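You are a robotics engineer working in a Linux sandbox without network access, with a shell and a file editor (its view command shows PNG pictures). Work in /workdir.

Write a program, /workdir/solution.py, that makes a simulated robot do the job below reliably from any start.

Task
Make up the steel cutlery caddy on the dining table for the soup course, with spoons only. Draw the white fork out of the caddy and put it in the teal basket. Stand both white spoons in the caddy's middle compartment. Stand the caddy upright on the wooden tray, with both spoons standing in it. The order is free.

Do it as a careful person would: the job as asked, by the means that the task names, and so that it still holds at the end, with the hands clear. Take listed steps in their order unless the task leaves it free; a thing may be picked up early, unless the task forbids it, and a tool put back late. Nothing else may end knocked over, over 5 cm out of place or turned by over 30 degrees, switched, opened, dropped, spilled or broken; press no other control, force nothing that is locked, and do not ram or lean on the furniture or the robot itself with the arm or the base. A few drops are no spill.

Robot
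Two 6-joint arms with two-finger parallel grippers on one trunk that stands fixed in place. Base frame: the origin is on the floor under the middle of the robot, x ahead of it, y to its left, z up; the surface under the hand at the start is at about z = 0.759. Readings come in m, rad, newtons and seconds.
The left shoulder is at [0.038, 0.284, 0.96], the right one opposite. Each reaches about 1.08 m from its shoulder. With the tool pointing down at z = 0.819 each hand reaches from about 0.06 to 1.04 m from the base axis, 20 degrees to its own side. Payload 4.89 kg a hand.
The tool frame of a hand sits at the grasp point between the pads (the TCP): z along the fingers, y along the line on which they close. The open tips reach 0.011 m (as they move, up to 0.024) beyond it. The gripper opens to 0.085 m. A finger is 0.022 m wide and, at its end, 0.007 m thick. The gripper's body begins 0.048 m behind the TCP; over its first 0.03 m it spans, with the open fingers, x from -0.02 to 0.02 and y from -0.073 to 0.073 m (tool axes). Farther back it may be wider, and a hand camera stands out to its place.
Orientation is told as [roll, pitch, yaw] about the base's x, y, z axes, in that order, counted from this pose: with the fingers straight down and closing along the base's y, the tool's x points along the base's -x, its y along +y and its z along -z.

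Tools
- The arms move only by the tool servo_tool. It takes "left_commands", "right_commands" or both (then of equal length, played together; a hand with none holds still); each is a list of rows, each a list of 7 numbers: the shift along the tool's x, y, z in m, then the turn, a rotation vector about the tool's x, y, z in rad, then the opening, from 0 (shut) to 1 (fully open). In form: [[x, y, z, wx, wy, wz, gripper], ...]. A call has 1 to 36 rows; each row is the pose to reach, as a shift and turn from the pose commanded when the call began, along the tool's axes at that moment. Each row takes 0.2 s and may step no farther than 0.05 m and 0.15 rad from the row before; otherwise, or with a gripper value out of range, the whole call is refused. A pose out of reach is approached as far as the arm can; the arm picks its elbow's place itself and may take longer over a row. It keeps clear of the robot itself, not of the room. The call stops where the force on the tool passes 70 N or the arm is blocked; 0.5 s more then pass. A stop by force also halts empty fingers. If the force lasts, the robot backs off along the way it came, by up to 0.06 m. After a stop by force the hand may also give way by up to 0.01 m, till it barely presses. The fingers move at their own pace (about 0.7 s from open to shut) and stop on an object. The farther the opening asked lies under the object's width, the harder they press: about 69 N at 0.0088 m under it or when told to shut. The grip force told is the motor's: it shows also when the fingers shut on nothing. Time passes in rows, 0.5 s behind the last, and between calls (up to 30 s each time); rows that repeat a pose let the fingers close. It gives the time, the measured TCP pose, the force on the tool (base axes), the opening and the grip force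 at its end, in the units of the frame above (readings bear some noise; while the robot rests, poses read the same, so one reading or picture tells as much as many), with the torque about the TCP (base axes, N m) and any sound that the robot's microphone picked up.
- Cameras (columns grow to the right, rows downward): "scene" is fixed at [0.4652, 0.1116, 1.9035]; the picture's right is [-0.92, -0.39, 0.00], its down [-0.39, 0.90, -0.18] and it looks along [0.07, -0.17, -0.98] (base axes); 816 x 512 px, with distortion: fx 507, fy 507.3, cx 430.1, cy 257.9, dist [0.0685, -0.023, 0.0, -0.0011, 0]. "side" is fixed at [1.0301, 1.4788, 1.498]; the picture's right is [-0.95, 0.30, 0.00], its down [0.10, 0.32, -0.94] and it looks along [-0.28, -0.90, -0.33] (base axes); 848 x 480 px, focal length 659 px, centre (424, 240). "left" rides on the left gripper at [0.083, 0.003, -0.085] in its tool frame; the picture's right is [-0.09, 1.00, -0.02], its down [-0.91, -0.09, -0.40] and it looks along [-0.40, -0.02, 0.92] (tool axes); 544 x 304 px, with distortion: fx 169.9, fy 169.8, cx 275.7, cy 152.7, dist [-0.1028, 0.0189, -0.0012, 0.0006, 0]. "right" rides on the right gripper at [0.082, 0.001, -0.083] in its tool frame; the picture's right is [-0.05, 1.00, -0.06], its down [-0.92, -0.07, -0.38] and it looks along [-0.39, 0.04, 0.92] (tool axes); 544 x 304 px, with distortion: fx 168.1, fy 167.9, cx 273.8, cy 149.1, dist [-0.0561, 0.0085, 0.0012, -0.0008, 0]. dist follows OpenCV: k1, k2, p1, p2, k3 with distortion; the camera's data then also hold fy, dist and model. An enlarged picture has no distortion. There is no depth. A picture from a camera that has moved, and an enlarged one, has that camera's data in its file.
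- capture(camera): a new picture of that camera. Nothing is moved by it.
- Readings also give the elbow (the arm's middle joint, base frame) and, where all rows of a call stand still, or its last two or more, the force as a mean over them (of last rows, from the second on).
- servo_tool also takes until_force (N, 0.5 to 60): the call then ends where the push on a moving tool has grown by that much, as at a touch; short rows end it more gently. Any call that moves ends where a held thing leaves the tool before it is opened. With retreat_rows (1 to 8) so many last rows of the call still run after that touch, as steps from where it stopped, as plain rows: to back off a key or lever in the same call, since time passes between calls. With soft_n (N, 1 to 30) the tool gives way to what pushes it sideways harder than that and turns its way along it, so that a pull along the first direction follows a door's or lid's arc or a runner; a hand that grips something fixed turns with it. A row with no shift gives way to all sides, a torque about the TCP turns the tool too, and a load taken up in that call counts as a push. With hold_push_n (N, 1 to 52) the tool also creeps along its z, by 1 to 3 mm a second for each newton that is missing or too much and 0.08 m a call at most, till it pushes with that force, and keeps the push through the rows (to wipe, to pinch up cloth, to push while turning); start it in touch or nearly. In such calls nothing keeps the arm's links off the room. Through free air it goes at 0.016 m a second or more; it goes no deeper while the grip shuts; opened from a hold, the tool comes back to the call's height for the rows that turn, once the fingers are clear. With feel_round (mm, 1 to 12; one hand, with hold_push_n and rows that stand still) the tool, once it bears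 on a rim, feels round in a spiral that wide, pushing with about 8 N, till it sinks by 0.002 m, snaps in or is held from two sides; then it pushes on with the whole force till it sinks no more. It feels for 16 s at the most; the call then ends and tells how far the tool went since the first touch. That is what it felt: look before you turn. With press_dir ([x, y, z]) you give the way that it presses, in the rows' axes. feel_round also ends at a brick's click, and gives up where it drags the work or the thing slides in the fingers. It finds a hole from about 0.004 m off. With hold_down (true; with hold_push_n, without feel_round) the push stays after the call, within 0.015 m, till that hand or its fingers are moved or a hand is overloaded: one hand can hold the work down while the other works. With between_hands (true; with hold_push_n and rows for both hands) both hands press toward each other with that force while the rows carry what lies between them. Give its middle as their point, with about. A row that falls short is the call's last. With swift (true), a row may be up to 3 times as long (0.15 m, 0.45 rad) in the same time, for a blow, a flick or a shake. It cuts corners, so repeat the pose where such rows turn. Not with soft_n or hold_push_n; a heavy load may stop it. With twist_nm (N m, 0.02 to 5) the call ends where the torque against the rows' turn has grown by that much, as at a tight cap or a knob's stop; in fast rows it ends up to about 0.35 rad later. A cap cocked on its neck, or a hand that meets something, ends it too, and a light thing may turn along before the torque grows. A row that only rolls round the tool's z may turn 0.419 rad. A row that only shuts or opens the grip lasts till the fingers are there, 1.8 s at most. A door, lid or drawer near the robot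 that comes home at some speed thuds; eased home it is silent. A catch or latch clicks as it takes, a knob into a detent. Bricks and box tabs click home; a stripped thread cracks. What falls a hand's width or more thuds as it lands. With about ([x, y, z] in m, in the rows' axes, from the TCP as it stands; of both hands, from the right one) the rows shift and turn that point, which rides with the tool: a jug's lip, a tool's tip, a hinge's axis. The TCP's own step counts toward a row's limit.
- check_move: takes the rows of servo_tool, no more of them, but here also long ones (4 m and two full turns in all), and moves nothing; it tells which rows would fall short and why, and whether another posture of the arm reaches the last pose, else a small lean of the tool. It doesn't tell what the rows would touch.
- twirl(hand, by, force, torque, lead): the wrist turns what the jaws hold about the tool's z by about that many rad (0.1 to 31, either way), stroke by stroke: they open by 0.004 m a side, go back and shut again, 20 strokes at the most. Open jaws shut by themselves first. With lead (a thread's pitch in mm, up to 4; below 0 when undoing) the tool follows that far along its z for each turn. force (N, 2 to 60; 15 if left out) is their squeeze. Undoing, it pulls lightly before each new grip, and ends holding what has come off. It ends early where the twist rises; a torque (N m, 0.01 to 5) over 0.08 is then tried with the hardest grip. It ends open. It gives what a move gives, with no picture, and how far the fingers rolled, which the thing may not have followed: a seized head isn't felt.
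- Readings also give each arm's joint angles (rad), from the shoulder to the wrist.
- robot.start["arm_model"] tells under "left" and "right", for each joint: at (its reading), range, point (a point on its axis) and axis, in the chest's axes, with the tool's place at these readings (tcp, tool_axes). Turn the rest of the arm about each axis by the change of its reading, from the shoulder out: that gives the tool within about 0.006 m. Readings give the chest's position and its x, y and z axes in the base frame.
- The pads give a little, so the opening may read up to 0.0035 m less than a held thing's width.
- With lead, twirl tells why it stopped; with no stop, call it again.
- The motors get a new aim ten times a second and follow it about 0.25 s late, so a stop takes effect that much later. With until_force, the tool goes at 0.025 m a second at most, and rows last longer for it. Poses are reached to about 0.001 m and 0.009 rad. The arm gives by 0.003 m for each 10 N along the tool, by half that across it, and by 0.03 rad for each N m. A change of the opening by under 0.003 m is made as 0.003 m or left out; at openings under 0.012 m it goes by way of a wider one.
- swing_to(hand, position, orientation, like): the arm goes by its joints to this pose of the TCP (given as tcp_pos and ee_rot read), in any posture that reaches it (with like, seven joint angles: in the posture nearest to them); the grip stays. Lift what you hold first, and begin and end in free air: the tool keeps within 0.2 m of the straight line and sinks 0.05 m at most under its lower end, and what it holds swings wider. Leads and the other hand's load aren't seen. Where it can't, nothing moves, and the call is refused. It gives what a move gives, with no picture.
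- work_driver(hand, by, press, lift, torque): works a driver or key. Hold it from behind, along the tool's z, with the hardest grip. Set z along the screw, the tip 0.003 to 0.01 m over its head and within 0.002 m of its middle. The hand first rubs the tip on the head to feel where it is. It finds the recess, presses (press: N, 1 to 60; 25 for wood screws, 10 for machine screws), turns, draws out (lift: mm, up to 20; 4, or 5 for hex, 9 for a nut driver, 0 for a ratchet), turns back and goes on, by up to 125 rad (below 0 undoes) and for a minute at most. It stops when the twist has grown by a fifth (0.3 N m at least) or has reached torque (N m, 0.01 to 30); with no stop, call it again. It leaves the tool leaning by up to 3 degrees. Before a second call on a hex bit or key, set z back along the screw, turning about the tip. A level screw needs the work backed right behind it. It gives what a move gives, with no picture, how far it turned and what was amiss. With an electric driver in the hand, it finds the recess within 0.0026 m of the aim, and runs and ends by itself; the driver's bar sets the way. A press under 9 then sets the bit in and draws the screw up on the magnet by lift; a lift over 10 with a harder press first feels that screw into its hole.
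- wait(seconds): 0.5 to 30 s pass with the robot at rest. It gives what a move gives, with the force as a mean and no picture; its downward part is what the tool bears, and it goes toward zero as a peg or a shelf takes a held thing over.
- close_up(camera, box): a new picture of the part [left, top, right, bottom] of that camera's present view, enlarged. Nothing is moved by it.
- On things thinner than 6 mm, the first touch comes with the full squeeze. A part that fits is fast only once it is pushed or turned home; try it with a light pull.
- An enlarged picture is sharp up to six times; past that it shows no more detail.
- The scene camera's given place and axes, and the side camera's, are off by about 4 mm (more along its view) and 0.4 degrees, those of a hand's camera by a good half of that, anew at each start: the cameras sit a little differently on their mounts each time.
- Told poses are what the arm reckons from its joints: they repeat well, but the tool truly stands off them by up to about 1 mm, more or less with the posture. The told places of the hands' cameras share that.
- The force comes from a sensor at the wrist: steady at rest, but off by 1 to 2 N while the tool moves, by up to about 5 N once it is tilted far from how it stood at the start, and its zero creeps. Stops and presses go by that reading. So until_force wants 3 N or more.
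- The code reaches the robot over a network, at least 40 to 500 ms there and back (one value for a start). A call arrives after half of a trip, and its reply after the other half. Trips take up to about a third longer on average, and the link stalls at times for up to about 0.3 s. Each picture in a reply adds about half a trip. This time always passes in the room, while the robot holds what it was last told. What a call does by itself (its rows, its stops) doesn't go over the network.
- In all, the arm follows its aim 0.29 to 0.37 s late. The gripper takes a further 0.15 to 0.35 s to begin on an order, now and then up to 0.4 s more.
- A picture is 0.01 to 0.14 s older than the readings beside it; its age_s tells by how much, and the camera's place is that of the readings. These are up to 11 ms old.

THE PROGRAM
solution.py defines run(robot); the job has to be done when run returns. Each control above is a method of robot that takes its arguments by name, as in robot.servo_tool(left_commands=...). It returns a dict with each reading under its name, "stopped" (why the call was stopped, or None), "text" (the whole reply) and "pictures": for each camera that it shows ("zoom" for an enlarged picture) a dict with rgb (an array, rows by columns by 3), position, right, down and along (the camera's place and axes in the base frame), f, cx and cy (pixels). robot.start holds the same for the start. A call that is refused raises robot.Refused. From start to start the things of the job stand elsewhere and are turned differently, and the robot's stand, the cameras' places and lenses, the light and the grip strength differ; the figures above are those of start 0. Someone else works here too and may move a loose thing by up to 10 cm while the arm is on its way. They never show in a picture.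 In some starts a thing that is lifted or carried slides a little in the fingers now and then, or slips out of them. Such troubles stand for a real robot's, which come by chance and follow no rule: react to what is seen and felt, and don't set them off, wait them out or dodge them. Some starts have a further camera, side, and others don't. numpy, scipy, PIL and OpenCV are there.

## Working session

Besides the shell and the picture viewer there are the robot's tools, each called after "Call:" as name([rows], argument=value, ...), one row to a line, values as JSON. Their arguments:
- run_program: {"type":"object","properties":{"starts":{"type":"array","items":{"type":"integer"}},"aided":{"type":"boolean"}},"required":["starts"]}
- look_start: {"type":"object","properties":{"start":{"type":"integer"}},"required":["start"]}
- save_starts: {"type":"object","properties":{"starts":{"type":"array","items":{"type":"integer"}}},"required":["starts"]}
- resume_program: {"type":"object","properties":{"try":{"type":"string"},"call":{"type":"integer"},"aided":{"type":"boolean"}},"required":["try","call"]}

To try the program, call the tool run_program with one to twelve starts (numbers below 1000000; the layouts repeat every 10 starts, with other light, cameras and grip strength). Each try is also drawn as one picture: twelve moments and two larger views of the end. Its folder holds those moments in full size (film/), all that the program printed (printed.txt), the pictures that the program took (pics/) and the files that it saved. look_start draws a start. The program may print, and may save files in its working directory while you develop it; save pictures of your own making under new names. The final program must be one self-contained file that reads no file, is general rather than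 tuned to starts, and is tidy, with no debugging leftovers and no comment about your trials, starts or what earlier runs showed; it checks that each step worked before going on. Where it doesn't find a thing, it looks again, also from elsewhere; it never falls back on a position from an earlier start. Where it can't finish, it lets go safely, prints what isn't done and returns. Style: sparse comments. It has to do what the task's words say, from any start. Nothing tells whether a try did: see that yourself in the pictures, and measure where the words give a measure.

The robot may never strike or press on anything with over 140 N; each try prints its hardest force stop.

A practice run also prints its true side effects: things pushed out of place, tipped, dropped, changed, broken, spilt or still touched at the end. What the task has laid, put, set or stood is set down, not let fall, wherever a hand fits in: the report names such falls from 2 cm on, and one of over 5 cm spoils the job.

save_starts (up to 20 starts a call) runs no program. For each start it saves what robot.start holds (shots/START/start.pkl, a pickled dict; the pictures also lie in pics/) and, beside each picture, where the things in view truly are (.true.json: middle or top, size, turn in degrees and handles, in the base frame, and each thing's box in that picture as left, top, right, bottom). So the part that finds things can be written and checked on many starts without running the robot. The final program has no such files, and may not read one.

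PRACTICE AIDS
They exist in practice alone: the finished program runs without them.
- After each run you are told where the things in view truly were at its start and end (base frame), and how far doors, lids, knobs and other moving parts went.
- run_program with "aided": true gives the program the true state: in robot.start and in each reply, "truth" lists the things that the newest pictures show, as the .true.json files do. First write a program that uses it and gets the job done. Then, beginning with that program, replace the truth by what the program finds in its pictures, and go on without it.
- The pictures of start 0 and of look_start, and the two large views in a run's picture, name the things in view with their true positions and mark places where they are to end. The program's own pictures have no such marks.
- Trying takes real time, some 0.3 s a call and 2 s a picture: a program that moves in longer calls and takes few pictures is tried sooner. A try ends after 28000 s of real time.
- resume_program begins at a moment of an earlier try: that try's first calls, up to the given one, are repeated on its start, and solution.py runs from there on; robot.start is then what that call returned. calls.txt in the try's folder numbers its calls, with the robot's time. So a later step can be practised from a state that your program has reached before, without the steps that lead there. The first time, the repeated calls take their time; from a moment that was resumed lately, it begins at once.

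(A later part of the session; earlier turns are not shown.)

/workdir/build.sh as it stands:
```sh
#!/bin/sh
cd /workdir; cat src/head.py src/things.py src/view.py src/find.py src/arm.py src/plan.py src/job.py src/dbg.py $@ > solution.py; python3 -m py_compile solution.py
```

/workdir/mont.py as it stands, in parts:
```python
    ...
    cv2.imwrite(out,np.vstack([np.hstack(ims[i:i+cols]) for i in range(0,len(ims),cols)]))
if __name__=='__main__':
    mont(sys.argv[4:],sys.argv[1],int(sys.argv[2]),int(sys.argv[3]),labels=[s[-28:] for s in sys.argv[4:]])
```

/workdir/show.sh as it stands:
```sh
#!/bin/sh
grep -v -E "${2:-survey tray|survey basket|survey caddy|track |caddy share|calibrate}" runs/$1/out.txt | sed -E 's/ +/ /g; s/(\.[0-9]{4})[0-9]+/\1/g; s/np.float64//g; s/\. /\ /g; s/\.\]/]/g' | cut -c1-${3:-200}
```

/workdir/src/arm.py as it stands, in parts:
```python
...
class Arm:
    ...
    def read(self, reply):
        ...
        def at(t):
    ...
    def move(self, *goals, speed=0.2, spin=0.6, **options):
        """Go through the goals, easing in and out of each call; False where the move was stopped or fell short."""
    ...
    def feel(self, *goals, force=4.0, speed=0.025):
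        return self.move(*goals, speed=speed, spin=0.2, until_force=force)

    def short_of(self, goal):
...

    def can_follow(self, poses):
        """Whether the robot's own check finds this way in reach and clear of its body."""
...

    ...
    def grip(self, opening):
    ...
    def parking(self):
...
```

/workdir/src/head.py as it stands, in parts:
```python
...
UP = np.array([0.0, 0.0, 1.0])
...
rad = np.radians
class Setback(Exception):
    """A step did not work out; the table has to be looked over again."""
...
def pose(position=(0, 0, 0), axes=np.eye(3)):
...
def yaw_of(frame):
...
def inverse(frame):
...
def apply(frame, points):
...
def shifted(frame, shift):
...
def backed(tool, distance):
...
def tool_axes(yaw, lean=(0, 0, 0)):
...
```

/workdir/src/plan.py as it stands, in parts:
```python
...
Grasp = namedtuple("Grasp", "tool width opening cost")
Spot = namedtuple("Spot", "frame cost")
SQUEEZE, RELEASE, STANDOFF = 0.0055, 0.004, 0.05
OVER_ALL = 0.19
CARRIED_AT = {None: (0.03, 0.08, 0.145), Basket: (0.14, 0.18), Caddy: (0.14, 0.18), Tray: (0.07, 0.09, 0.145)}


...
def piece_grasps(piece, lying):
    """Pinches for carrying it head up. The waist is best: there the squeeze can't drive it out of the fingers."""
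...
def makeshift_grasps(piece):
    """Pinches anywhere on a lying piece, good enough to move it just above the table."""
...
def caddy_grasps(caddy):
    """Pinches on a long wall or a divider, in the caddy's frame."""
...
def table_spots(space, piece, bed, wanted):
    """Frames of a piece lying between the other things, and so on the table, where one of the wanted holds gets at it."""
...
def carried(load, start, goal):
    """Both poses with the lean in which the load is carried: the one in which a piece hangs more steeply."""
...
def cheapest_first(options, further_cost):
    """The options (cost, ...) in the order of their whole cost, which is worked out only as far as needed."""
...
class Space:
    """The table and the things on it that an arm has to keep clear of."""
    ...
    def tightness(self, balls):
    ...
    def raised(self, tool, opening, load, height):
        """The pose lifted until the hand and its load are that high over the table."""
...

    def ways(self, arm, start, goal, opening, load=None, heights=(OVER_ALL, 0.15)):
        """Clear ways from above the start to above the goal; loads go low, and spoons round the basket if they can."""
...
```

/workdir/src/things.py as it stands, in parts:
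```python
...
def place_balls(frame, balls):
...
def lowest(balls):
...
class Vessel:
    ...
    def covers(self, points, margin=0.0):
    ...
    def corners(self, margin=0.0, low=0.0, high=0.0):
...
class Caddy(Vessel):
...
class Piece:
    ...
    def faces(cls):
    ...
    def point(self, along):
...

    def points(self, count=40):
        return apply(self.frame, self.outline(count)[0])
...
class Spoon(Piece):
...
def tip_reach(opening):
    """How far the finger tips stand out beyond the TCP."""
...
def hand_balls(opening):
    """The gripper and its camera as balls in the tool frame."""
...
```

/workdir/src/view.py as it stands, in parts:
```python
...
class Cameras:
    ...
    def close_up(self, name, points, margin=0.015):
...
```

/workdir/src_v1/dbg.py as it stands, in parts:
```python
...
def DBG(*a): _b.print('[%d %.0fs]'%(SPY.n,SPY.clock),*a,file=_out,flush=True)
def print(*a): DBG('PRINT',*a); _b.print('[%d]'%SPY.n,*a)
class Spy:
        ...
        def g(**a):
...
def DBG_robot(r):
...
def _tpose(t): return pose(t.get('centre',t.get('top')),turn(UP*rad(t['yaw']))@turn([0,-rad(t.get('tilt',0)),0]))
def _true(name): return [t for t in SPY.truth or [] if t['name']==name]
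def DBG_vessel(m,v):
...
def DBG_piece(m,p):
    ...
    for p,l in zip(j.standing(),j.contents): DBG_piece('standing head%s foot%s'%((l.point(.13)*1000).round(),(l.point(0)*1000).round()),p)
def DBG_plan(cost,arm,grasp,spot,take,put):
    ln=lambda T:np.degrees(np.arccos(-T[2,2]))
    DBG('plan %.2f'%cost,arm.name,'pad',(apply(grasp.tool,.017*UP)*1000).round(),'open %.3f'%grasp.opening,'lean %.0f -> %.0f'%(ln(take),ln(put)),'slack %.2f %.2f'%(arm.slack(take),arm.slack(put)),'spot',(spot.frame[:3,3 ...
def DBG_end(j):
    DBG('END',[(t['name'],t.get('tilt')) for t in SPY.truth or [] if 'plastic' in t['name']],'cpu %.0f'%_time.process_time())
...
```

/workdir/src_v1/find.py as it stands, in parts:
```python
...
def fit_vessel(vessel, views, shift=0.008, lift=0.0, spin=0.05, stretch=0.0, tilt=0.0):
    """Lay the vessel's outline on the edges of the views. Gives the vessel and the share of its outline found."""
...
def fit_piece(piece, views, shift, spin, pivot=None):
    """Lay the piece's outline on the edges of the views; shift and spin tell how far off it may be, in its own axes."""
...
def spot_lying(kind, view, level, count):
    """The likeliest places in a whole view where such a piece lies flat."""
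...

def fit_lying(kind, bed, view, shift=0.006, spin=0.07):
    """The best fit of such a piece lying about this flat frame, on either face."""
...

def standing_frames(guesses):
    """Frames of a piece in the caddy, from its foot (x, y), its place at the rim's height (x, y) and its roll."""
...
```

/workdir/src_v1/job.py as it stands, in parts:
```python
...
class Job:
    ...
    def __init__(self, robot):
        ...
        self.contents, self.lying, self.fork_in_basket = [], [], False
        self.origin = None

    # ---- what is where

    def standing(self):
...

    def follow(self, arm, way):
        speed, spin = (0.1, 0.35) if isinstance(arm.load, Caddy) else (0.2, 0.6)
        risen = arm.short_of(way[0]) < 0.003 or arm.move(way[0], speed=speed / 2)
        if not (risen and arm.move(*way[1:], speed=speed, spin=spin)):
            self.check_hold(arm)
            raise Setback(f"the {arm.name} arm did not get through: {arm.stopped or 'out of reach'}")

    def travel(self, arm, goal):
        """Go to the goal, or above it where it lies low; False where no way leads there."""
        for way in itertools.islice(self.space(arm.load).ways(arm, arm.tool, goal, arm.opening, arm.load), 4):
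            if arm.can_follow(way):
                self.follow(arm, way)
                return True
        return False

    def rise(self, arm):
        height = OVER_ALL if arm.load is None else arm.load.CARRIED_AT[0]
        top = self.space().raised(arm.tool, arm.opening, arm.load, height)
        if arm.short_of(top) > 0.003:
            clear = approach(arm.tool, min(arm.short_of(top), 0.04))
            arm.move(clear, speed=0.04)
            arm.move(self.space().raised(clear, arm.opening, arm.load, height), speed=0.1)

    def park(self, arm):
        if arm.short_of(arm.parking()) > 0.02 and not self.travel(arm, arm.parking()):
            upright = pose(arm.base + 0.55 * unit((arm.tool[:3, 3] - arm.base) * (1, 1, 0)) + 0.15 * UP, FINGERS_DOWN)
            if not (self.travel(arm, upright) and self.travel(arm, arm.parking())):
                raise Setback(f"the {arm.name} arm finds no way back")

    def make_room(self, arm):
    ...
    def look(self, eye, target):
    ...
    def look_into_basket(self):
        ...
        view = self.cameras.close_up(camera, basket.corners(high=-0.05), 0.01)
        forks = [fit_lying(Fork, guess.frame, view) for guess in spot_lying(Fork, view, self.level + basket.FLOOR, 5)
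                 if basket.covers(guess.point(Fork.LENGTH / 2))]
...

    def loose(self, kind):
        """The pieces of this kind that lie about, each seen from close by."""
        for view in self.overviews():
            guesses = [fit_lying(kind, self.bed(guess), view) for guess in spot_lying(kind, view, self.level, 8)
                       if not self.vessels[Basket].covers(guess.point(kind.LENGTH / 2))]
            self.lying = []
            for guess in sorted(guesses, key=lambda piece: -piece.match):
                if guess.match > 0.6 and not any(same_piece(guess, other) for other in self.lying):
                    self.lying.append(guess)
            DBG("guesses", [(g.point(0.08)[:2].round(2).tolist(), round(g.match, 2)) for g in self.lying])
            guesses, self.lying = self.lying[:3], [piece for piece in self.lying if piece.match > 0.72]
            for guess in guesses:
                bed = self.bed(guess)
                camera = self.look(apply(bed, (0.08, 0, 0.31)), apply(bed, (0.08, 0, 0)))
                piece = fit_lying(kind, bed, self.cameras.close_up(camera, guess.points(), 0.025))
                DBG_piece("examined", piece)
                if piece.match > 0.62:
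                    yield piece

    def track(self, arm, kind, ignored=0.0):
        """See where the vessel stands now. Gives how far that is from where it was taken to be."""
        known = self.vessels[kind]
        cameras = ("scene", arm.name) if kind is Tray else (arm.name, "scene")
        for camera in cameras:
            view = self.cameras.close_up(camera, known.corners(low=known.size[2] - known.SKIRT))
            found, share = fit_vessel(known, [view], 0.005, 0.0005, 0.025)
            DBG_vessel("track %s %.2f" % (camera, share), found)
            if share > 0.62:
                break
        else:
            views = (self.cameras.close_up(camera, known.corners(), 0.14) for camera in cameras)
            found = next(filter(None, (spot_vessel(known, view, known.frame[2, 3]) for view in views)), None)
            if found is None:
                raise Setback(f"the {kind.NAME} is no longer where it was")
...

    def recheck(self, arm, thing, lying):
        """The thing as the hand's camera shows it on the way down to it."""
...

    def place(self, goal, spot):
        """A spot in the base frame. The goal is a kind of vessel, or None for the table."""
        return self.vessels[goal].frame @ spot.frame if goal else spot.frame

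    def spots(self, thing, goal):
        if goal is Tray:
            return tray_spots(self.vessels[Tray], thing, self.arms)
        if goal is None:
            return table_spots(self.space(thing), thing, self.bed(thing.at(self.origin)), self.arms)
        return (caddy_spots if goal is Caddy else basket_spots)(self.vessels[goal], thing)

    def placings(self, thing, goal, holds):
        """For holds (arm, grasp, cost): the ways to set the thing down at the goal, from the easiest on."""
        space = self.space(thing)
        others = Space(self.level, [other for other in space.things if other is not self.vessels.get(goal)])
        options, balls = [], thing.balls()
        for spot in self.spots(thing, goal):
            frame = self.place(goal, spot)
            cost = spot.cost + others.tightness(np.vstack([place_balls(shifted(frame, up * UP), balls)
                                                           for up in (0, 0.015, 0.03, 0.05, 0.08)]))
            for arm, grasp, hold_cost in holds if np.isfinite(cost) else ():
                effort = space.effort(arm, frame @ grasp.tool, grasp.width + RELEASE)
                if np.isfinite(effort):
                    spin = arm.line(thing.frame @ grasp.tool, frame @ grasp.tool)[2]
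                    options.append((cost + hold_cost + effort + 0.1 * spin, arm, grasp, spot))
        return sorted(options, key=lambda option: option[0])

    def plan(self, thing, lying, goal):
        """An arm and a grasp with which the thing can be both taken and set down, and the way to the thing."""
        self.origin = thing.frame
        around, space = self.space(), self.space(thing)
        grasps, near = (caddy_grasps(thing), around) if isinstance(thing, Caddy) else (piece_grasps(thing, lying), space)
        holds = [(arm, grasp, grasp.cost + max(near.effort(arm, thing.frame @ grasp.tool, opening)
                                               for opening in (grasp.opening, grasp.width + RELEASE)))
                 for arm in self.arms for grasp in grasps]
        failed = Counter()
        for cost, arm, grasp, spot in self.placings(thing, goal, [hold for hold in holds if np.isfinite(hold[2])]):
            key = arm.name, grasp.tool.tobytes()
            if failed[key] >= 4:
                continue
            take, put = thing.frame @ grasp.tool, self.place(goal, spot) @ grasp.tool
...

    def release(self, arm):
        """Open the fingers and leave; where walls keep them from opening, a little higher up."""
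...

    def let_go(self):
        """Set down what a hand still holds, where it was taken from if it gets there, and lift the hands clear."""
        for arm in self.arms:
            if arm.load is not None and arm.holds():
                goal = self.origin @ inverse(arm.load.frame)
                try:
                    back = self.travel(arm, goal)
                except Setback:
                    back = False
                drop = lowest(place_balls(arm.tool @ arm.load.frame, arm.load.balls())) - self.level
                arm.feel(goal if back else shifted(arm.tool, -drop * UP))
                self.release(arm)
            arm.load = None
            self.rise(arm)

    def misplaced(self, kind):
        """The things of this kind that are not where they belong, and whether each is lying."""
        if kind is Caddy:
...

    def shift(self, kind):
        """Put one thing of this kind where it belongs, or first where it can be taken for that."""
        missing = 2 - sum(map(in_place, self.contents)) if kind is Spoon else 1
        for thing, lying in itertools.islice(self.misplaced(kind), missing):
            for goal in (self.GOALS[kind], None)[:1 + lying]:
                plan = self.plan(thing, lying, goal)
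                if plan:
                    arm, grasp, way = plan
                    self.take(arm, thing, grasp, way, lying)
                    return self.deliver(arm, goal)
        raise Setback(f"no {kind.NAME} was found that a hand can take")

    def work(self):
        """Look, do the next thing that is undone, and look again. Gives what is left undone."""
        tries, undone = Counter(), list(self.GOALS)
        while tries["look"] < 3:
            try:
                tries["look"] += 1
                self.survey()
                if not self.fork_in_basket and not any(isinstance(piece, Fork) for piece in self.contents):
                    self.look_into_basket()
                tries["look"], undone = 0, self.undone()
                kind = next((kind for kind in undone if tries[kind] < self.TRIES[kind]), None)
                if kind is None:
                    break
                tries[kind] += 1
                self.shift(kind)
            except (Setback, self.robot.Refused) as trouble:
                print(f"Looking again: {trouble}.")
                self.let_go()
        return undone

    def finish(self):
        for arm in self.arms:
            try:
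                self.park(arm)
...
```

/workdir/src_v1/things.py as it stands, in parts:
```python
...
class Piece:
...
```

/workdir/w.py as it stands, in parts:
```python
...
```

```bash
cd /workdir && python3 - <<'EOF'
import re
f=open('src/find.py').read()
old=f[f.index('def fit_lying'):f.index('def standing_frames')]
new='''def fit_lying(kind, bed, views):
    """The best fit of such a piece lying about this flat frame, on either face. It takes two views to tell which."""
    shift = (0.006, 0.006, 0.002 if len(views) > 1 else 0.0005)
    return max((fit_piece(kind(bed @ face), views, shift, (0.04, 0.01, 0.07), kind.LENGTH / 2) for face in kind.faces()),
               key=lambda piece: piece.match)


'''
open('src/find.py','w').write(f.replace(old,new))

j=open('src/job.py').read()
def sub(a,b,new):
    global j
    i=j.index(a); k=j.index(b,i); j=j[:i]+new+j[k:]
sub('        self.origin = None','    # ---- what is where','''        self.errand = None

''')
sub('    def follow(self','    def park(self','''    def follow(self, arm, way):
        speed, spin = (0.1, 0.35) if isinstance(arm.load, Caddy) else (0.2, 0.6)
        climb = way[0][2, 3] - arm.tool[2, 3]
        walled_in = any(vessel.covers(arm.tool[:3, 3]) for kind, vessel in self.vessels.items() if kind is not Tray)
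        clear = shifted(arm.tool, UP * (climb if walled_in else min(climb, 0.02)))
        risen = arm.near(way[0], 0.003, 0.02) or arm.move(clear, way[0], speed=speed / 2, spin=spin)
        if not (risen and (arm.near(way[-1], 0.001, 0.005) or arm.move(*way[1:], speed=speed, spin=spin))):
            self.check_hold(arm)
            raise Setback(f"the {arm.name} arm did not get through: {arm.stopped or 'out of reach'}")

    def travel(self, arm, goal):
        """Go to the goal, or above it where it lies low; False where no way leads there."""
        heights = EMPTY_AT if arm.load is None else CARRIED_AT[self.errand.goal]
        for way in itertools.islice(self.space(arm.load).ways(arm, arm.tool, goal, arm.opening, arm.load, heights), 4):
            if arm.can_follow(way):
                self.follow(arm, way)
                return True
        return False

    def rise(self, arm):
        """Draw the empty hand back along its fingers and lift it over everything."""
        top = self.space().raised(arm.tool, arm.opening, None, OVER_ALL)
        if arm.short_of(top) > 0.003:
            if arm.short_of(top) > 0.045:
                arm.move(backed(arm.tool, STANDOFF), speed=0.04)
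            arm.move(self.space().raised(arm.tool, arm.opening, None, OVER_ALL), speed=0.1)

''')
j=j.replace('fit_lying(Fork, guess.frame, view)','fit_lying(Fork, guess.frame, [view])')
sub('    def loose(self','    def track(self','''    def loose(self, kind):
        """The pieces of this kind that lie about, each seen from close by."""
        far_end = max(vessel.frame[0, 3] for vessel in self.vessels.values()) + 0.1
        examined = []
        for view in self.overviews():
            guesses = [fit_lying(kind, self.bed(guess), [view]) for guess in spot_lying(kind, view, self.level, 12)
                       if guess.middle()[0] < far_end and not self.vessels[Basket].covers(guess.middle())]
            likely = []
            for guess in sorted(guesses, key=lambda piece: -piece.match):
                if guess.match > 0.6 and not any(same_piece(guess, other) for other in likely + examined):
                    likely.append(guess)
            DBG("guesses", [(g.point(0.08)[:2].round(2).tolist(), round(g.match, 2)) for g in likely])
            self.lying += [piece for piece in likely if piece.match > 0.72]
            for guess in likely[:3]:
                piece = self.examine(guess)
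                examined.append(guess)
                self.lying = [other for other in self.lying if not same_piece(guess, other)]
                if piece.match > 0.62:
                    self.lying.append(piece)
                    yield piece

    def examine(self, guess):
        bed, views = self.bed(guess), []
        for aside in (0.07, -0.07):
            camera = self.look(apply(bed, (0.08, aside, 0.3)), apply(bed, (0.08, 0, 0)))
            views.append(self.cameras.close_up(camera, guess.points(), 0.025))
            piece = fit_lying(type(guess), bed, views)
            DBG_piece("examined", piece)
            if piece.match < 0.45:
                break
        return piece

''')
sub('    def place(self','    def release(self','''    def place(self, goal, spot):
        """A spot in the base frame. The goal is a kind of vessel, or None for the table."""
        return self.vessels[goal].frame @ spot.frame if goal else spot.frame

    def spots(self, thing, goal):
        if goal:
            return {Tray: tray_spots, Caddy: caddy_spots, Basket: basket_spots}[goal](self.vessels[goal], thing)
        final, wanted = self.GOALS[type(thing)], {}
        holds = [(arm, grasp, grasp.cost) for arm in self.arms for grasp in piece_grasps(thing, True)[::2]]
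        for cost, (arm, grasp, _) in self.placings(thing, final, self.spots(thing, final), holds):
            wanted.setdefault((arm, id(grasp)), (arm, grasp, cost))
            if len(wanted) == 8:
                break
        return table_spots(self.space(thing), thing, self.bed(thing), wanted.values()) if wanted else []

    def placings(self, thing, goal, spots, holds):
        """For holds (arm, grasp, cost): the ways to set the thing down on one of the spots, from the easiest on."""
        space = self.space(thing)
        others = Space(self.level, [other for other in space.things if other is not self.vessels.get(goal)])
        options, balls = [], thing.balls()
        for spot in spots:
            swept = [place_balls(shifted(self.place(goal, spot), up * UP), balls) for up in (0, 0.015, 0.03, 0.05, 0.08)]
            cost = spot.cost + others.tightness(np.vstack(swept))
            options += [(cost + hold_cost, arm, grasp, spot) for arm, grasp, hold_cost in holds if np.isfinite(cost)]

        def effort(arm, grasp, spot):
            put = self.place(goal, spot) @ grasp.tool
            cost = space.effort(arm, put, grasp.width + RELEASE)
            return cost + 0.1 * arm.line(thing.frame @ grasp.tool, put)[2] if np.isfinite(cost) else cost

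        return cheapest_first(options, effort)

    def plan(self, thing, lying, goal):
        """An errand with an arm and a grasp with which the thing can be both taken and set down."""
        around, space, spots = self.space(), self.space(thing), self.spots(thing, goal)
        if isinstance(thing, Caddy):
            grasps, near = caddy_grasps(thing), around
        else:
            grasps, near = piece_grasps(thing, lying) if goal else makeshift_grasps(thing), space
        holds = [(arm, grasp, grasp.cost + near.effort(arm, thing.frame @ grasp.tool, grasp.opening))
                 for arm in self.arms for grasp in grasps]
        failed = Counter()
        for cost, (arm, grasp, spot) in self.placings(thing, goal, spots, [h for h in holds if np.isfinite(h[2])]):
            key = arm.name, grasp.tool.tobytes()
            if failed[key] >= 4 or failed[arm] >= 25:
                continue
            take, put = thing.frame @ grasp.tool, self.place(goal, spot) @ grasp.tool
            there = next(around.ways(arm, arm.tool, backed(take, STANDOFF), grasp.opening), None)
            onward = there and next(space.ways(arm, take, put, grasp.width, thing.at(inverse(grasp.tool)),
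                                               CARRIED_AT[goal]), None)
            if onward:
                self.make_room(arm)
                if arm.can_follow([*there[::3], there[-1], take, *onward[::3], onward[-1], put]):
                    DBG_plan(cost, arm, grasp, spot, take, put)
                    return Errand(arm, grasp, there, thing.frame, goal, spot, spots)
                there = arm.can_follow([*there, take])
            failed.update({key: 1 if there else 4, arm: 1})
        return None

    def take(self, thing, lying):
        arm, grasp = self.errand.arm, self.errand.grasp
        arm.opening = grasp.opening
        self.follow(arm, self.errand.way)
        for distance in (STANDOFF, 0.004 * lying):
            known, thing = thing, self.recheck(arm, thing, lying)
            self.lying = [thing if other is known else other for other in self.lying]
            goal = backed(thing.frame @ grasp.tool, distance)
            if not arm.feel(backed(thing.frame @ grasp.tool, STANDOFF), goal) and arm.short_of(goal) > 0.005:
                raise Setback(f"the fingers met something on their way to the {thing.NAME}")
        if lying and not arm.stopped:
            arm.feel(shifted(thing.frame @ grasp.tool, -0.008 * UP), force=3.0, speed=0.005)
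        DBG("at grasp", arm.stopped is not None, (arm.tool - thing.frame @ grasp.tool)[:3, 3] * 1000, arm.force)
        if arm.stopped:
            arm.move(shifted(arm.tool, 0.0006 * UP))
        arm.grip(grasp.width - SQUEEZE)
        DBG("gripped", arm.width, arm.squeeze, grasp.width, (arm.tool - thing.frame @ grasp.tool)[:3, 3] * 1000, arm.force)
        if not arm.holds() or arm.width > grasp.width + 0.005:
            arm.grip(grasp.opening)
            raise Setback(f"the fingers did not close on the {thing.NAME} as they should")
        arm.load = thing.at(inverse(arm.tool) @ thing.frame)
        self.errand = self.errand._replace(origin=thing.frame)
        self.lying = [other for other in self.lying if not same_piece(other, thing)]
        self.contents = [local for local, other in zip(self.contents, self.standing()) if not same_piece(other, thing)]

    def deliver(self):
        arm, goal, spots = self.errand.arm, self.errand.goal, [self.errand.spot]
        for _ in range(5):
            spot = next((s for s in spots if self.travel(arm, self.place(goal, s) @ inverse(arm.load.frame))), None)
            if spot is None:
                raise Setback(f"the {arm.load.NAME} can't be set down in its place as it is held")
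            if goal:
                self.track(arm, goal)
            self.inspect(arm)
            if self.lower(arm, self.place(goal, spot)) and not (goal and self.has_gone(arm, goal)):
                return self.release(arm)
            self.check_hold(arm)
            hold = arm, Grasp(inverse(arm.load.frame), arm.width, arm.width, 0.0), 0.0
            placings = self.placings(arm.load.at(arm.tool @ arm.load.frame), goal, self.errand.spots, [hold])
            spots = (spot for _, (_, _, spot) in itertools.islice(placings, 12))
        raise Setback(f"the {arm.load.NAME} did not go down into its place")

    def lower(self, arm, frame):
        """Bring the load straight down, and into its lie only just over the ground. False where that didn't work."""
        space, end = self.space(arm.load), frame @ inverse(arm.load.frame)
        hanging = carried(arm.load, arm.tool, end)[1]
        above = shifted(hanging, (arm.tool[2, 3] - end[2, 3] - 0.002) * UP)
        if not arm.near(above, 0.015, 0.15) or np.isinf(space.tightness(arm.balls(end, arm.width))):
            DBG("not lowering", arm.line(arm.tool, above)[1:], space.gaps(arm.balls(end, arm.width)))
            return False
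        ground, line = lowest(place_balls(frame, arm.load.balls())) - self.level, arm.line(hanging, end)[0]
        down = [space.raised(line(t), arm.width, arm.load, ground + 0.015 - 0.009 * t) for t in np.linspace(0, 1, 5)]
        if isinstance(arm.load, Caddy):
            touched = not (arm.feel(above, *down, force=6) and arm.feel(shifted(end, -0.012 * UP), force=6, speed=0.01))
            DBG("lowered", touched, arm.tool[2, 3] - end[2, 3], arm.force)
            return touched and arm.short_of(end) < 0.02 and arm.holds()
        arm.feel(above, *down, end)
        DBG("lowered", arm.stopped is not None, arm.tool[2, 3] - end[2, 3], arm.force)
        return arm.short_of(end) < 0.008 and arm.holds()

''')
sub('    def let_go(self','    def misplaced(self','''    def let_go(self):
        """Set down what a hand still holds, where it was taken from if it gets there, and lift the hands clear."""
        for arm in self.arms:
            if arm.load is not None and arm.holds():
                load, origin = arm.load, self.errand.origin
                try:
                    back = self.travel(arm, origin @ inverse(load.frame)) and self.lower(arm, origin)
                except Setback:
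                    back = False
                if not back and arm.holds():
                    drop = lowest(place_balls(arm.tool @ load.frame, load.balls())) - self.level
                    arm.feel(shifted(arm.tool, -drop * UP))
                self.release(arm)
            arm.load = None
            self.rise(arm)

''')
sub('    def shift(self','    def finish(self','''    def shift(self, kind):
        """Put one thing of this kind where it belongs, or first where it can be taken for that. False if none can be."""
        missing = 2 - sum(map(in_place, self.contents)) if kind is Spoon else 1
        for thing, lying in itertools.islice(self.misplaced(kind), missing):
            for goal in (self.GOALS[kind], None)[:1 + lying]:
                self.errand = self.plan(thing, lying, goal)
                if self.errand:
                    self.take(thing, lying)
                    self.deliver()
                    return True
        print(f"No {kind.NAME} is found that a hand can take now.")
        return False

    def work(self):
        """Look, do the next thing that is undone, and look again. Gives what is left undone."""
        tries, blocked, undone = Counter(), Counter(), list(self.GOALS)
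        while tries["look"] < 3:
            try:
                tries["look"] += 1
                self.survey()
                if not self.fork_in_basket and not any(isinstance(piece, Fork) for piece in self.contents):
                    self.look_into_basket()
                tries["look"], undone = 0, self.undone()
                hopeful = [kind for kind in undone if tries[kind] < self.TRIES[kind] and blocked[kind] < 2]
                if not hopeful:
                    break
                kind = min(hopeful, key=lambda kind: blocked[kind])
                tries[kind] += 1
                blocked[kind] += not self.shift(kind)
            except (Setback, self.robot.Refused) as trouble:
                print(f"Looking again: {trouble}.")
                self.let_go()
        return undone

''')
j=j.replace('''    def recheck(self, arm''','''    def has_gone(self, arm, kind):
        """Whether the vessel has been moved away under the hand."""
        known = self.vessels[kind]
        view = self.cameras.close_up(arm.name, known.corners(low=known.size[2] - known.SKIRT))
        found, share = fit_vessel(known, [view], 0.003, 0.002, 0.015)
        DBG_vessel("gone? %.2f" % share, found)
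        return False

    def recheck(self, arm''')
open('src/job.py','w').write(j)

p=open('src/plan.py').read()
p=p.replace('''Spot = namedtuple("Spot", "frame cost")
''','''Spot = namedtuple("Spot", "frame cost")
Errand = namedtuple("Errand", "arm grasp way origin goal spot spots")
''').replace('''OVER_ALL = 0.19
''','''OVER_ALL = 0.19
EMPTY_AT = (OVER_ALL, 0.15)
''').replace('heights=(OVER_ALL, 0.15)','heights=EMPTY_AT')
open('src/plan.py','w').write(p)
a=open('src/arm.py').read()
a=a.replace('''    def can_follow(self''','''    def near(self, goal, distance, angle):
        return self.short_of(goal) < distance and self.line(self.tool, goal)[2] < angle

    def can_follow(self''').replace('speed=speed, spin=0.2, until_force=force','speed=speed, spin=0.3, until_force=force')
open('src/arm.py','w').write(a)
t=open('src/things.py').read()
t=t.replace('''    def points(self, count=40):''','''    def middle(self):
        return self.point(self.LENGTH / 2)

    def points(self, count=40):''')
open('src/things.py','w').write(t)
d=open('src/dbg.py').read()
d=d.replace("""'open %.3f'%grasp.opening,""","""'tilt %.0f open %.3f'%(np.degrees(np.arcsin(-grasp.tool[0,2])),grasp.opening),""").replace("""'yaw %.0f elev %.0f'%(np.degrees(yaw_of(spot.frame)),np.degrees(np.arcsin(spot.frame[2,0]))))""","""'yaw %.0f elev %.0f face %d'%(np.degrees(yaw_of(spot.frame)),np.degrees(np.arcsin(spot.frame[2,0])),np.sign(spot.frame[2,2])))""")
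open('src/dbg.py','w').write(d)
EOF
cat > t4.py <<'EOF'
from util import *
import time,sys
for m in ('arm','plan','job'): exec(open(f'src/{m}.py').read())
src=open('src/dbg.py').read(); exec(src[src.index('def DBG_plan'):src.index('def DBG_end')])
class Fake:
    Refused=ValueError
    def __init__(s,k): s.start=pickle.load(open(f'shots/{k}/start.pkl','rb'))
    def check_move(s,**k): return {'text':''}
def mk(k):
    T=true_things(runlog(runs('006')[k])[0][3]['truth'])
    j=Job(Fake(k)); j.level=T['caddy'].frame[2,3]; j.vessels={Tray:T['tray'],Basket:T['basket'],Caddy:T['caddy']}
    for a in j.arms: a.tool=a.parking()
    for s in T['spoon']: s.frame=j.bed(s)
    return j,T
def gaps(j,thing,e):
    if not e: return
    sp=j.space(thing); g=e.grasp
    print('     gaps take',(sp.gaps(e.arm.balls(thing.frame@g.tool,g.opening))*1000).round(0),'put',(sp.gaps(e.arm.balls(j.place(e.goal,e.spot)@g.tool,g.width+RELEASE))*1000).round(0))
    return e
if __name__=='__main__':
  for k in map(int,sys.argv[1:]):
    j,T=mk(k); print('== layout',k); t0=time.time(); C=T['caddy']
    j.contents=[T['fork'].at(inverse(C.frame)@T['fork'].frame)]
    gaps(j,T['fork'],j.plan(T['fork'],False,Basket)) or print('FORK FAIL'); j.contents=[]
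    for s in T['spoon']:
        p=gaps(j,s,j.plan(s,True,Caddy))
        if not p: print('SPOON relocate',j.plan(s,True,None) is not None); continue
        f=p.spot.frame
        j.contents.append(Spoon(f))
    j.plan(C,False,Tray) or print('CADDY FAIL'); print('%.0fs'%(time.time()-t0))
EOF
nproc; for k in 0 1 2 3 4 5 6 7 8 9; do (OMP_NUM_THREADS=1 python3 t4.py $k > /tmp/t4_$k.txt 2>&1 &) ; done; sleep 150; cat /tmp/t4_?.txt | sed -E 's/ +/ /g; s/\. /\ /g; s/\.\]/]/g'
```

```text
2
== layout 0
plan 8.66 right pad [91 0 15] tilt 42 open 0.018 lean 25 -> 18 slack 0.74 0.35 spot [67 -0 4] yaw 180 elev 24 face 1
 gaps take [129 131 1] put [221 2 221]
plan 1.71 left pad [80 0 13] tilt 56 open 0.024 lean 56 -> 17 slack 0.79 0.98 spot [ 4 0 10] yaw 0 elev 73 face 1
 gaps take [350 28 178] put [113 243 1]
plan 3.05 left pad [80 0 13] tilt 56 open 0.024 lean 56 -> 17 slack 0.27 1.00 spot [-4 0 10] yaw 180 elev 73 face 1
 gaps take [278 210 141 183] put [104 165 1 10]
plan 1.91 left pad [ 0 -43 100] tilt -0 open 0.018 lean 0 -> 0 slack 0.88 0.48 spot [0 0 9] yaw 180 elev 0 face 1
13s
== layout 1
FORK FAIL
plan 1.83 right pad [80 0 13] tilt 56 open 0.024 lean 56 -> 17 slack 0.32 0.54 spot [-4 0 10] yaw 180 elev 73 face 1
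 gaps take [367 386 249] put [111 143 1]
plan 7.25 left pad [127 0 11] tilt 35 open 0.050 lean 35 -> 38 slack 0.44 0.87 spot [ 18 -22 10] yaw 90 elev 73 face 1
 gaps take [138 423 191 227] put [146 176 16 15]
plan 4.08 left pad [ 47 -43 100] tilt -0 open 0.018 lean 0 -> 0 slack 0.32 0.55 spot [-105 0 9] yaw -90 elev 0 face 1
16s
== layout 2
plan 7.97 right pad [91 0 15] tilt 42 open 0.025 lean 27 -> 18 slack 1.15 0.24 spot [-67 0 4] yaw 0 elev 24 face 1
 gaps take [ 72 283 3] put [484 2 253]
plan 1.82 right pad [80 0 13] tilt 56 open 0.024 lean 56 -> 17 slack 0.54 0.32 spot [-4 0 10] yaw 180 elev 73 face 1
 gaps take [257 94 69] put [120 300 1]
plan 3.78 left pad [82 0 13] tilt 49 open 0.024 lean 49 -> 24 slack 0.44 0.60 spot [ 4 0 10] yaw 0 elev 73 face 1
 gaps take [363 16 200 267] put [111 198 0 1]
plan 3.61 right pad [ -4 -43 101] tilt 15 open 0.018 lean 15 -> 15 slack 0.96 0.32 spot [ 70 -72 9] yaw 0 elev 0 face 1
13s
== layout 3
plan 9.75 right pad [84 0 16] tilt 63 open 0.024 lean 4 -> 31 slack 0.34 0.62 spot [78 -0 4] yaw 180 elev 32 face 1
 gaps take [185 228 3] put [170 2 426]
plan 2.20 left pad [80 0 13] tilt 56 open 0.024 lean 56 -> 17 slack 0.28 0.98 spot [-4 0 10] yaw 180 elev 73 face 1
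 gaps take [161 10 213] put [162 414 1]
plan 6.91 left pad [127 0 11] tilt 35 open 0.050 lean 35 -> 38 slack 0.75 1.12 spot [ 18 -22 10] yaw 90 elev 73 face 1
 gaps take [303 101 260 353] put [188 449 16 15]
plan 3.89 right pad [ 43 -43 101] tilt 15 open 0.018 lean 15 -> 15 slack 0.36 0.45 spot [0 0 9] yaw 0 elev 0 face 1
17s
== layout 4
plan 8.17 right pad [91 0 15] tilt 42 open 0.025 lean 27 -> 18 slack 0.73 0.45 spot [-83 0 4] yaw 0 elev 24 face 1
 gaps take [99 33 3] put [250 2 89]
plan 1.91 left pad [87 0 13] tilt 49 open 0.025 lean 49 -> 27 slack 0.80 1.12 spot [ 4 0 10] yaw 0 elev 76 face 1
 gaps take [201 17 57] put [104 98 3]
plan 3.76 left pad [80 0 13] tilt 56 open 0.024 lean 56 -> 17 slack 0.21 0.40 spot [-4 0 10] yaw 180 elev 73 face 1
 gaps take [286 338 265 365] put [102 83 1 2]
plan 2.42 right pad [ 0 -43 100] tilt -0 open 0.018 lean 0 -> 0 slack 0.96 0.40 spot [ 0 -48 9] yaw 0 elev 0 face 1
17s
== layout 5
plan 8.05 right pad [91 0 15] tilt 42 open 0.025 lean 27 -> 18 slack 0.65 0.71 spot [-83 0 4] yaw 0 elev 24 face 1
 gaps take [222 50 3] put [229 2 66]
plan 1.89 right pad [80 0 13] tilt 56 open 0.024 lean 56 -> 17 slack 0.67 0.73 spot [-4 0 10] yaw 180 elev 73 face 1
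 gaps take [ 86 119 30] put [182 69 1]
plan 6.07 right pad [128 0 10] tilt 28 open 0.050 lean 28 -> 45 slack 0.70 0.20 spot [ 4 0 10] yaw 0 elev 73 face 1
 gaps take [446 386 330 355] put [148 79 12 17]
plan 2.59 right pad [ 0 -43 100] tilt -0 open 0.018 lean 0 -> 0 slack 0.90 0.38 spot [-70 48 9] yaw 180 elev 0 face 1
16s
== layout 6
plan 9.12 right pad [86 0 16] tilt 49 open 0.017 lean 18 -> 22 slack 0.92 0.57 spot [-65 0 4] yaw 0 elev 27 face 1
 gaps take [136 194 1] put [401 2 100]
plan 1.97 left pad [80 0 13] tilt 56 open 0.024 lean 56 -> 17 slack 0.49 0.46 spot [-4 0 10] yaw 180 elev 73 face 1
 gaps take [107 26 28] put [150 159 1]
plan 2.67 left pad [80 0 13] tilt 56 open 0.024 lean 56 -> 17 slack 0.60 0.82 spot [ 4 0 10] yaw 0 elev 73 face 1
 gaps take [280 281 317 357] put [175 100 1 10]
plan 3.73 left pad [ -4 43 101] tilt 15 open 0.018 lean 15 -> 15 slack 0.66 0.35 spot [-105 -72 9] yaw 180 elev 0 face 1
11s
== layout 7
plan 8.03 left pad [91 0 15] tilt 42 open 0.025 lean 27 -> 18 slack 0.86 1.10 spot [-83 0 4] yaw 0 elev 24 face 1
 gaps take [74 98 3] put [254 2 109]
plan 6.76 left pad [84 0 7] tilt -0 open 0.024 lean 0 -> 0 slack 0.56 0.56 spot [525 182 765] yaw 58 elev 0 face 1
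SPOON relocate True
plan 1.80 left pad [80 0 13] tilt 56 open 0.024 lean 56 -> 17 slack 0.58 0.82 spot [ 4 0 10] yaw 0 elev 73 face 1
 gaps take [329 68 124] put [114 98 1]
plan 1.81 left pad [ 0 -43 100] tilt -0 open 0.018 lean 0 -> 0 slack 1.09 0.52 spot [0 0 9] yaw 180 elev 0 face 1
18s
== layout 8
plan 8.08 left pad [91 0 15] tilt 42 open 0.025 lean 27 -> 18 slack 0.47 1.00 spot [-67 0 4] yaw 0 elev 24 face 1
 gaps take [169 102 2] put [381 2 157]
plan 2.00 right pad [88 0 13] tilt 42 open 0.025 lean 42 -> 34 slack 0.64 0.28 spot [-4 0 10] yaw 180 elev 76 face 1
 gaps take [105 189 206] put [118 104 2]
plan 11.35 left pad [84 0 7] tilt -0 open 0.024 lean 0 -> 0 slack 0.53 0.84 spot [370 -78 766] yaw 8 elev 0 face 1
SPOON relocate True
plan 1.88 right pad [ 0 -43 100] tilt -0 open 0.018 lean 0 -> 0 slack 0.69 0.65 spot [0 0 9] yaw 180 elev 0 face 1
18s
== layout 9
plan 8.00 right pad [91 0 15] tilt 42 open 0.025 lean 27 -> 18 slack 0.88 0.92 spot [-83 0 4] yaw 0 elev 24 face 1
 gaps take [232 49 2] put [300 2 62]
plan 2.16 right pad [80 0 13] tilt 56 open 0.024 lean 56 -> 17 slack 0.10 0.87 spot [-4 0 10] yaw 180 elev 73 face 1
 gaps take [197 168 364] put [254 61 1]
plan 21.73 left pad [84 0 7] tilt -0 open 0.024 lean 0 -> 0 slack 0.87 0.82 spot [579 85 751] yaw -124 elev 0 face 1
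SPOON relocate True
plan 2.47 left pad [28 8 97] tilt -0 open 0.018 lean 30 -> 30 slack 0.55 1.14 spot [0 0 9] yaw 180 elev 0 face 1
18s
```

```bash
cd /workdir && cat > t7.py <<'EOF'
from t4 import *
import matplotlib; matplotlib.use('Agg')
EOF
python3 -c "import matplotlib" ; cat > t7.py <<'EOF'
from t4 import *
def sect(sets,C,axis,S=2600,W=560):
    im=np.full((W+120,W,3),255,np.uint8)
    px=lambda a,z:(int(W/2+a*S),int(W+100-z*S))
    h=C.size/2
    for s in (1,-1):
        cv2.rectangle(im,px(s*h[axis],0),px(s*(h[axis]-C.WALL),C.size[2]),(0,0,0),-1)
        if axis==0 and isinstance(C,Caddy): cv2.rectangle(im,px(s*.027,0),px(s*.03,.113),(0,0,0),-1)
    for b,c in sets:
        for p in b: cv2.circle(im,px(p[axis],p[2]),max(1,int(p[3]*S)),c,1)
    return im
if __name__=='__main__':
  for k in range(10):
    j,T=mk(k); C=T['caddy']; F=inverse(C.frame)@T['fork'].frame
    print(k,(F[:3,3]*1000).round(),F[:3,0].round(2),F[:3,2].round(2),'caddy',C.frame[:2,3].round(2),round(np.degrees(yaw_of(C.frame))),'basket',T['basket'].frame[:2,3].round(2),round(np.degrees(yaw_of(T['basket'].frame))))
  j,T=mk(2); C=T['caddy']; f=T['fork'].at(inverse(C.frame)@T['fork'].frame); j.contents=[f]
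  e=j.plan(T['fork'],False,Basket)
  sets=[(place_balls(f.frame,f.balls()),(0,150,0)),(place_balls(f.frame@e.grasp.tool,hand_balls(e.grasp.opening)),(200,0,0))]
  ims=[sect(sets,C,0),sect(sets,C,1)]
  j.contents=[]
  e=j.plan(T['spoon'][0],True,Caddy); j.contents=[Spoon(e.spot.frame)]
  e=j.plan(T['spoon'][1],True,Caddy); s=Spoon(e.spot.frame)
  sets=[(place_balls(x.frame,x.balls()),(0,150,0)) for x in (s,j.contents[0])]+[(place_balls(s.frame@e.grasp.tool,hand_balls(0.014)),(200,0,0))]
  ims+=[sect(sets,C,0)]
  cv2.imwrite('v/a.png',np.hstack(ims))
EOF
python3 t7.py
```

```text
0 [66. -8. 10.] [-0.1   0.38  0.92] [ 0.24 -0.89  0.39] caddy [0.6  0.03] -116 basket [ 0.44 -0.3 ] 130
1 [59. -2. 10.] [-0.01  0.36  0.93] [ 0.02 -0.93  0.36] caddy [ 0.87 -0.02] -134 basket [ 0.92 -0.31] -144
2 [59. -3. 10.] [-0.01  0.36  0.93] [ 0.02 -0.93  0.36] caddy [ 0.75 -0.19] -21 basket [ 0.33 -0.21] 85
3 [60. -9. 10.] [-0.01  0.39  0.92] [ 0.03 -0.92  0.39] caddy [0.74 0.18] 170 basket [ 0.49 -0.31] 147
4 [58. -3. 10.] [0.   0.36 0.93] [-0.   -0.93  0.36] caddy [ 0.67 -0.11] -72 basket [ 0.53 -0.29] 104
5 [58. -3. 10.] [-0.    0.36  0.93] [ 0.   -0.93  0.36] caddy [ 0.67 -0.22] -143 basket [ 0.56 -0.43] 15
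6 [55. -8. 10.] [-0.04  0.39  0.92] [ 0.1  -0.92  0.39] caddy [ 0.69 -0.1 ] 22 basket [ 0.43 -0.16] 80
7 [58. -4. 10.] [-0.    0.36  0.93] [ 0.   -0.93  0.36] caddy [0.62 0.06] -5 basket [ 0.47 -0.15] 40
8 [58. -3. 10.] [-0.01  0.36  0.93] [ 0.02 -0.93  0.36] caddy [ 0.61 -0.38] -172 basket [ 0.35 -0.23] -132
9 [59. -2. 10.] [-0.01  0.36  0.93] [ 0.02 -0.93  0.36] caddy [ 0.85 -0.13] -138 basket [ 0.64 -0.21] -51
plan 7.97 right pad [91.  0. 15.] tilt 42 open 0.025 lean 27 -> 18 slack 1.15 0.24 spot [-67.   0.   4.] yaw 0 elev 24 face 1
plan 1.82 right pad [80.  0. 13.] tilt 56 open 0.024 lean 56 -> 17 slack 0.54 0.32 spot [-4.  0. 10.] yaw 180 elev 73 face 1
plan 3.78 left pad [82.  0. 13.] tilt 49 open 0.024 lean 49 -> 24 slack 0.44 0.60 spot [ 4.  0. 10.] yaw 0 elev 73 face 1Traceback (most recent call last):
  File "<string>", line 1, in <module>
    import matplotlib
ModuleNotFoundError: No module named 'matplotlib'
```

View /workdir/v/a.png

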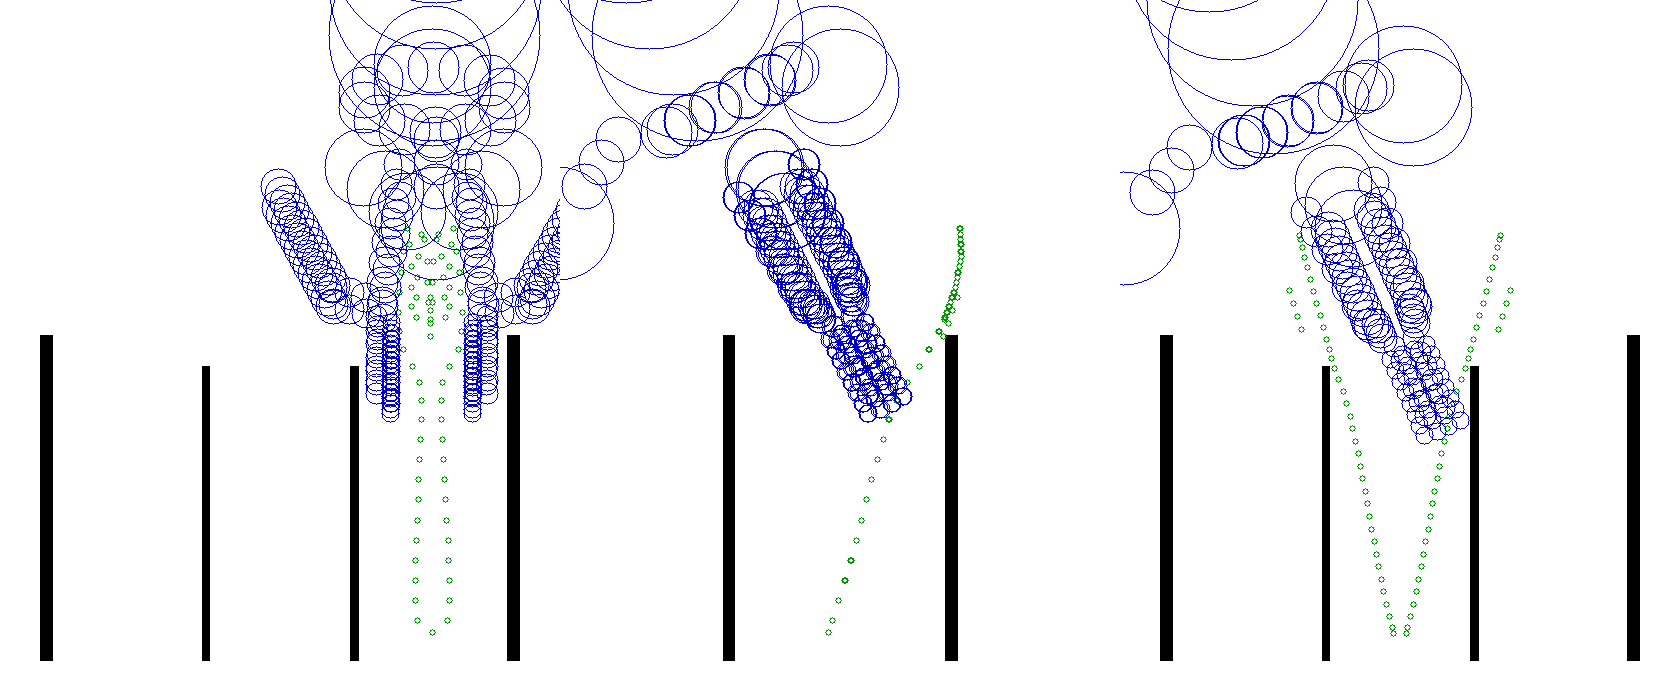

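```bash
cd /workdir && cat > src/e7.py <<'EOF'

def true_caddy():
    t=_true('cutlery caddy')[0]; F=_tpose(t); F[2,3]=(t['foot_top_z'][0]+t['centre'][2]-0.0625)/2; return Caddy(F)
def run(robot):
    robot = DBG_robot(robot)
    job=Job(robot); C=true_caddy(); job.level=C.frame[2,3]; job.vessels={Caddy:C}
    arm=job.arms[0]; job.make_room(arm)
    for d in (0.022,0.017,0.012):
        C=true_caddy(); arm.opening=0.006
        x=-(0.0875-d-0.003)
        at=lambda depth:C.frame@pose((x,0,0.125-depth+tip_reach(0.006)),tool_axes(rad(-90)))
        job.travel(arm,at(-0.02)); arm.move(at(-0.01),speed=0.05)
        for depth in (0.008,0.016,0.024,0.03,0.036,0.042,0.048):
            ok=arm.feel(at(depth),speed=0.01)
            DBG('d',d,'depth',depth,'reached %.4f'%(depth-arm.short_of(at(depth))),ok,arm.width,arm.force,'caddy',(inverse(C.frame)@true_caddy().frame)[:3,3]*1000)
            if not ok: break
        job.rise(arm)
EOF
./build.sh src/e7.py
```

```text
(no output)
```

Call:
run_program(starts=[27], aided=true)

```text
start 27: the program ran to its end; ended at 82 s after 36 calls; force stops 0; side effects: none; picture: runs/014_start27/film.png
truly, at the start (base frame, m): plastic fork middle [0.676, 0.077, 0.853], turned 85.0 degrees; slotted basket middle [0.468, -0.148, 0.822], turned 40.0 degrees; plastic spoon middle [0.567, 0.251, 0.77], turned -92.0 degrees; middle caddy compartment top [0.616, 0.062, 0.774], turned -5.0 degrees; plastic spoon middle [0.332, 0.205, 0.77], turned -86.0 degrees; cutlery caddy middle [0.616, 0.062, 0.827], turned -5.0 degrees; tray top [0.898, 0.152, 0.774], turned 100.0 degrees
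truly, at the end (base frame, m): plastic fork middle [0.67, 0.06, 0.845], turned 85.0 degrees; slotted basket middle [0.468, -0.148, 0.822], turned 40.0 degrees; plastic spoon middle [0.567, 0.251, 0.77], turned -92.0 degrees; middle caddy compartment top [0.612, 0.062, 0.774], turned -5.0 degrees; plastic spoon middle [0.332, 0.205, 0.77], turned -86.0 degrees; cutlery caddy middle [0.612, 0.062, 0.827], turned -5.0 degrees; tray top [0.898, 0.152, 0.774], turned 100.0 degrees; wooden tray middle [0.898, 0.152, 0.797], turned 100.0 degrees
```

```bash
cd /workdir && ./show.sh 014_start27 | cut -c1-150; python3 w.py 014_start27 0 40 fork | sed -E 's/.*\[\(/(/' | uniq
```

```text
[6 15s] d 0.022 depth 0.008 reached 0.0075 True 0.0053 [-0.3 -0.2 0.1] caddy [0 0 0]
[7 18s] d 0.022 depth 0.016 reached 0.0153 True 0.0053 [-0.3 -0.1 0.7] caddy [0 0 0]
[8 20s] d 0.022 depth 0.024 reached 0.0237 True 0.0053 [-0.1 0.1 -0.1] caddy [0 0 0]
[9 22s] d 0.022 depth 0.03 reached 0.0299 True 0.0053 [-0.4 -0.2 0.5] caddy [0 0 0]
[10 24s] d 0.022 depth 0.036 reached 0.0359 True 0.0053 [-0.5 -0.1 0.3] caddy [0 0 0]
[11 26s] d 0.022 depth 0.042 reached 0.0418 True 0.0053 [-0.3 -0.7 0.8] caddy [0 0 0]
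[12 28s] servo_tool stopped in row 5 (left hand): the force on the tool changed by as much as was asked; the commanded pose now lies on the row's line
[12 28s] d 0.022 depth 0.048 reached 0.0424 False 0.0053 [-0.2 -0.2 0.3] caddy [-0.9962 -0.0872 0 ]
[18 41s] d 0.017 depth 0.008 reached 0.0077 True 0.0053 [-0.1 -0.1 0.1] caddy [0 0 0]
[19 43s] d 0.017 depth 0.016 reached 0.0158 True 0.0053 [-0.5 -0.2 -0.3] caddy [0 0 0]
[20 46s] d 0.017 depth 0.024 reached 0.0233 True 0.0053 [-0.7 -0.5 0.6] caddy [0 0 0]
[21 48s] d 0.017 depth 0.03 reached 0.0297 True 0.0053 [ 0 -0.1 0 ] caddy [0 0 0]
[22 50s] d 0.017 depth 0.036 reached 0.0354 True 0.0053 [-0.6 0.2 -0.1] caddy [0 0 0]
[23 52s] servo_tool stopped in row 5 (left hand): the force on the tool changed by as much as was asked; the commanded pose now lies on the row's line
[23 52s] d 0.017 depth 0.042 reached 0.0390 False 0.0053 [0.3 0 0.7] caddy [ 0.0872 -0.9962 0 ]
[29 66s] d 0.012 depth 0.008 reached 0.0076 True 0.0053 [ 0.2 0.5 -0.2] caddy [0 0 0]
[30 68s] d 0.012 depth 0.016 reached 0.0157 True 0.0053 [-0.1 -0.3 -0.3] caddy [-0.9962 -0.0872 0 ]
[31 70s] d 0.012 depth 0.024 reached 0.0237 True 0.0053 [-0.3 -0.1 -0.2] caddy [-0.9962 -0.0872 0 ]
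[32 72s] d 0.012 depth 0.03 reached 0.0297 True 0.0053 [-0.1 -0.2 0 ] caddy [-0.9962 -0.0872 0 ]
[33 75s] d 0.012 depth 0.036 reached 0.0353 True 0.0053 [ 0.2 -0.6 -0.2] caddy [-2.9886 -0.2615 0 ]
[34 76s] servo_tool stopped in row 5 (left hand): the force on the tool changed by as much as was asked; the commanded pose now lies on the row's line
[34 76s] d 0.012 depth 0.042 reached 0.0381 False 0.0053 [ 0.1 -0.7 0.1] caddy [-2.9886 -0.2615 0 ]
(' fork', [0.676, 0.077, 0.853], 85.0, 69)]
(' fork', [0.673, 0.06, 0.845], 85.0, 55)]
(' fork', [0.673, 0.059, 0.845], 85.0, 55)]
(' fork', [0.673, 0.06, 0.845], 85.0, 55)]
(' fork', [0.672, 0.06, 0.845], 85.0, 55)]
(' fork', [0.671, 0.06, 0.845], 85.0, 55)]
(' fork', [0.67, 0.06, 0.845], 85.0, 55)]
```

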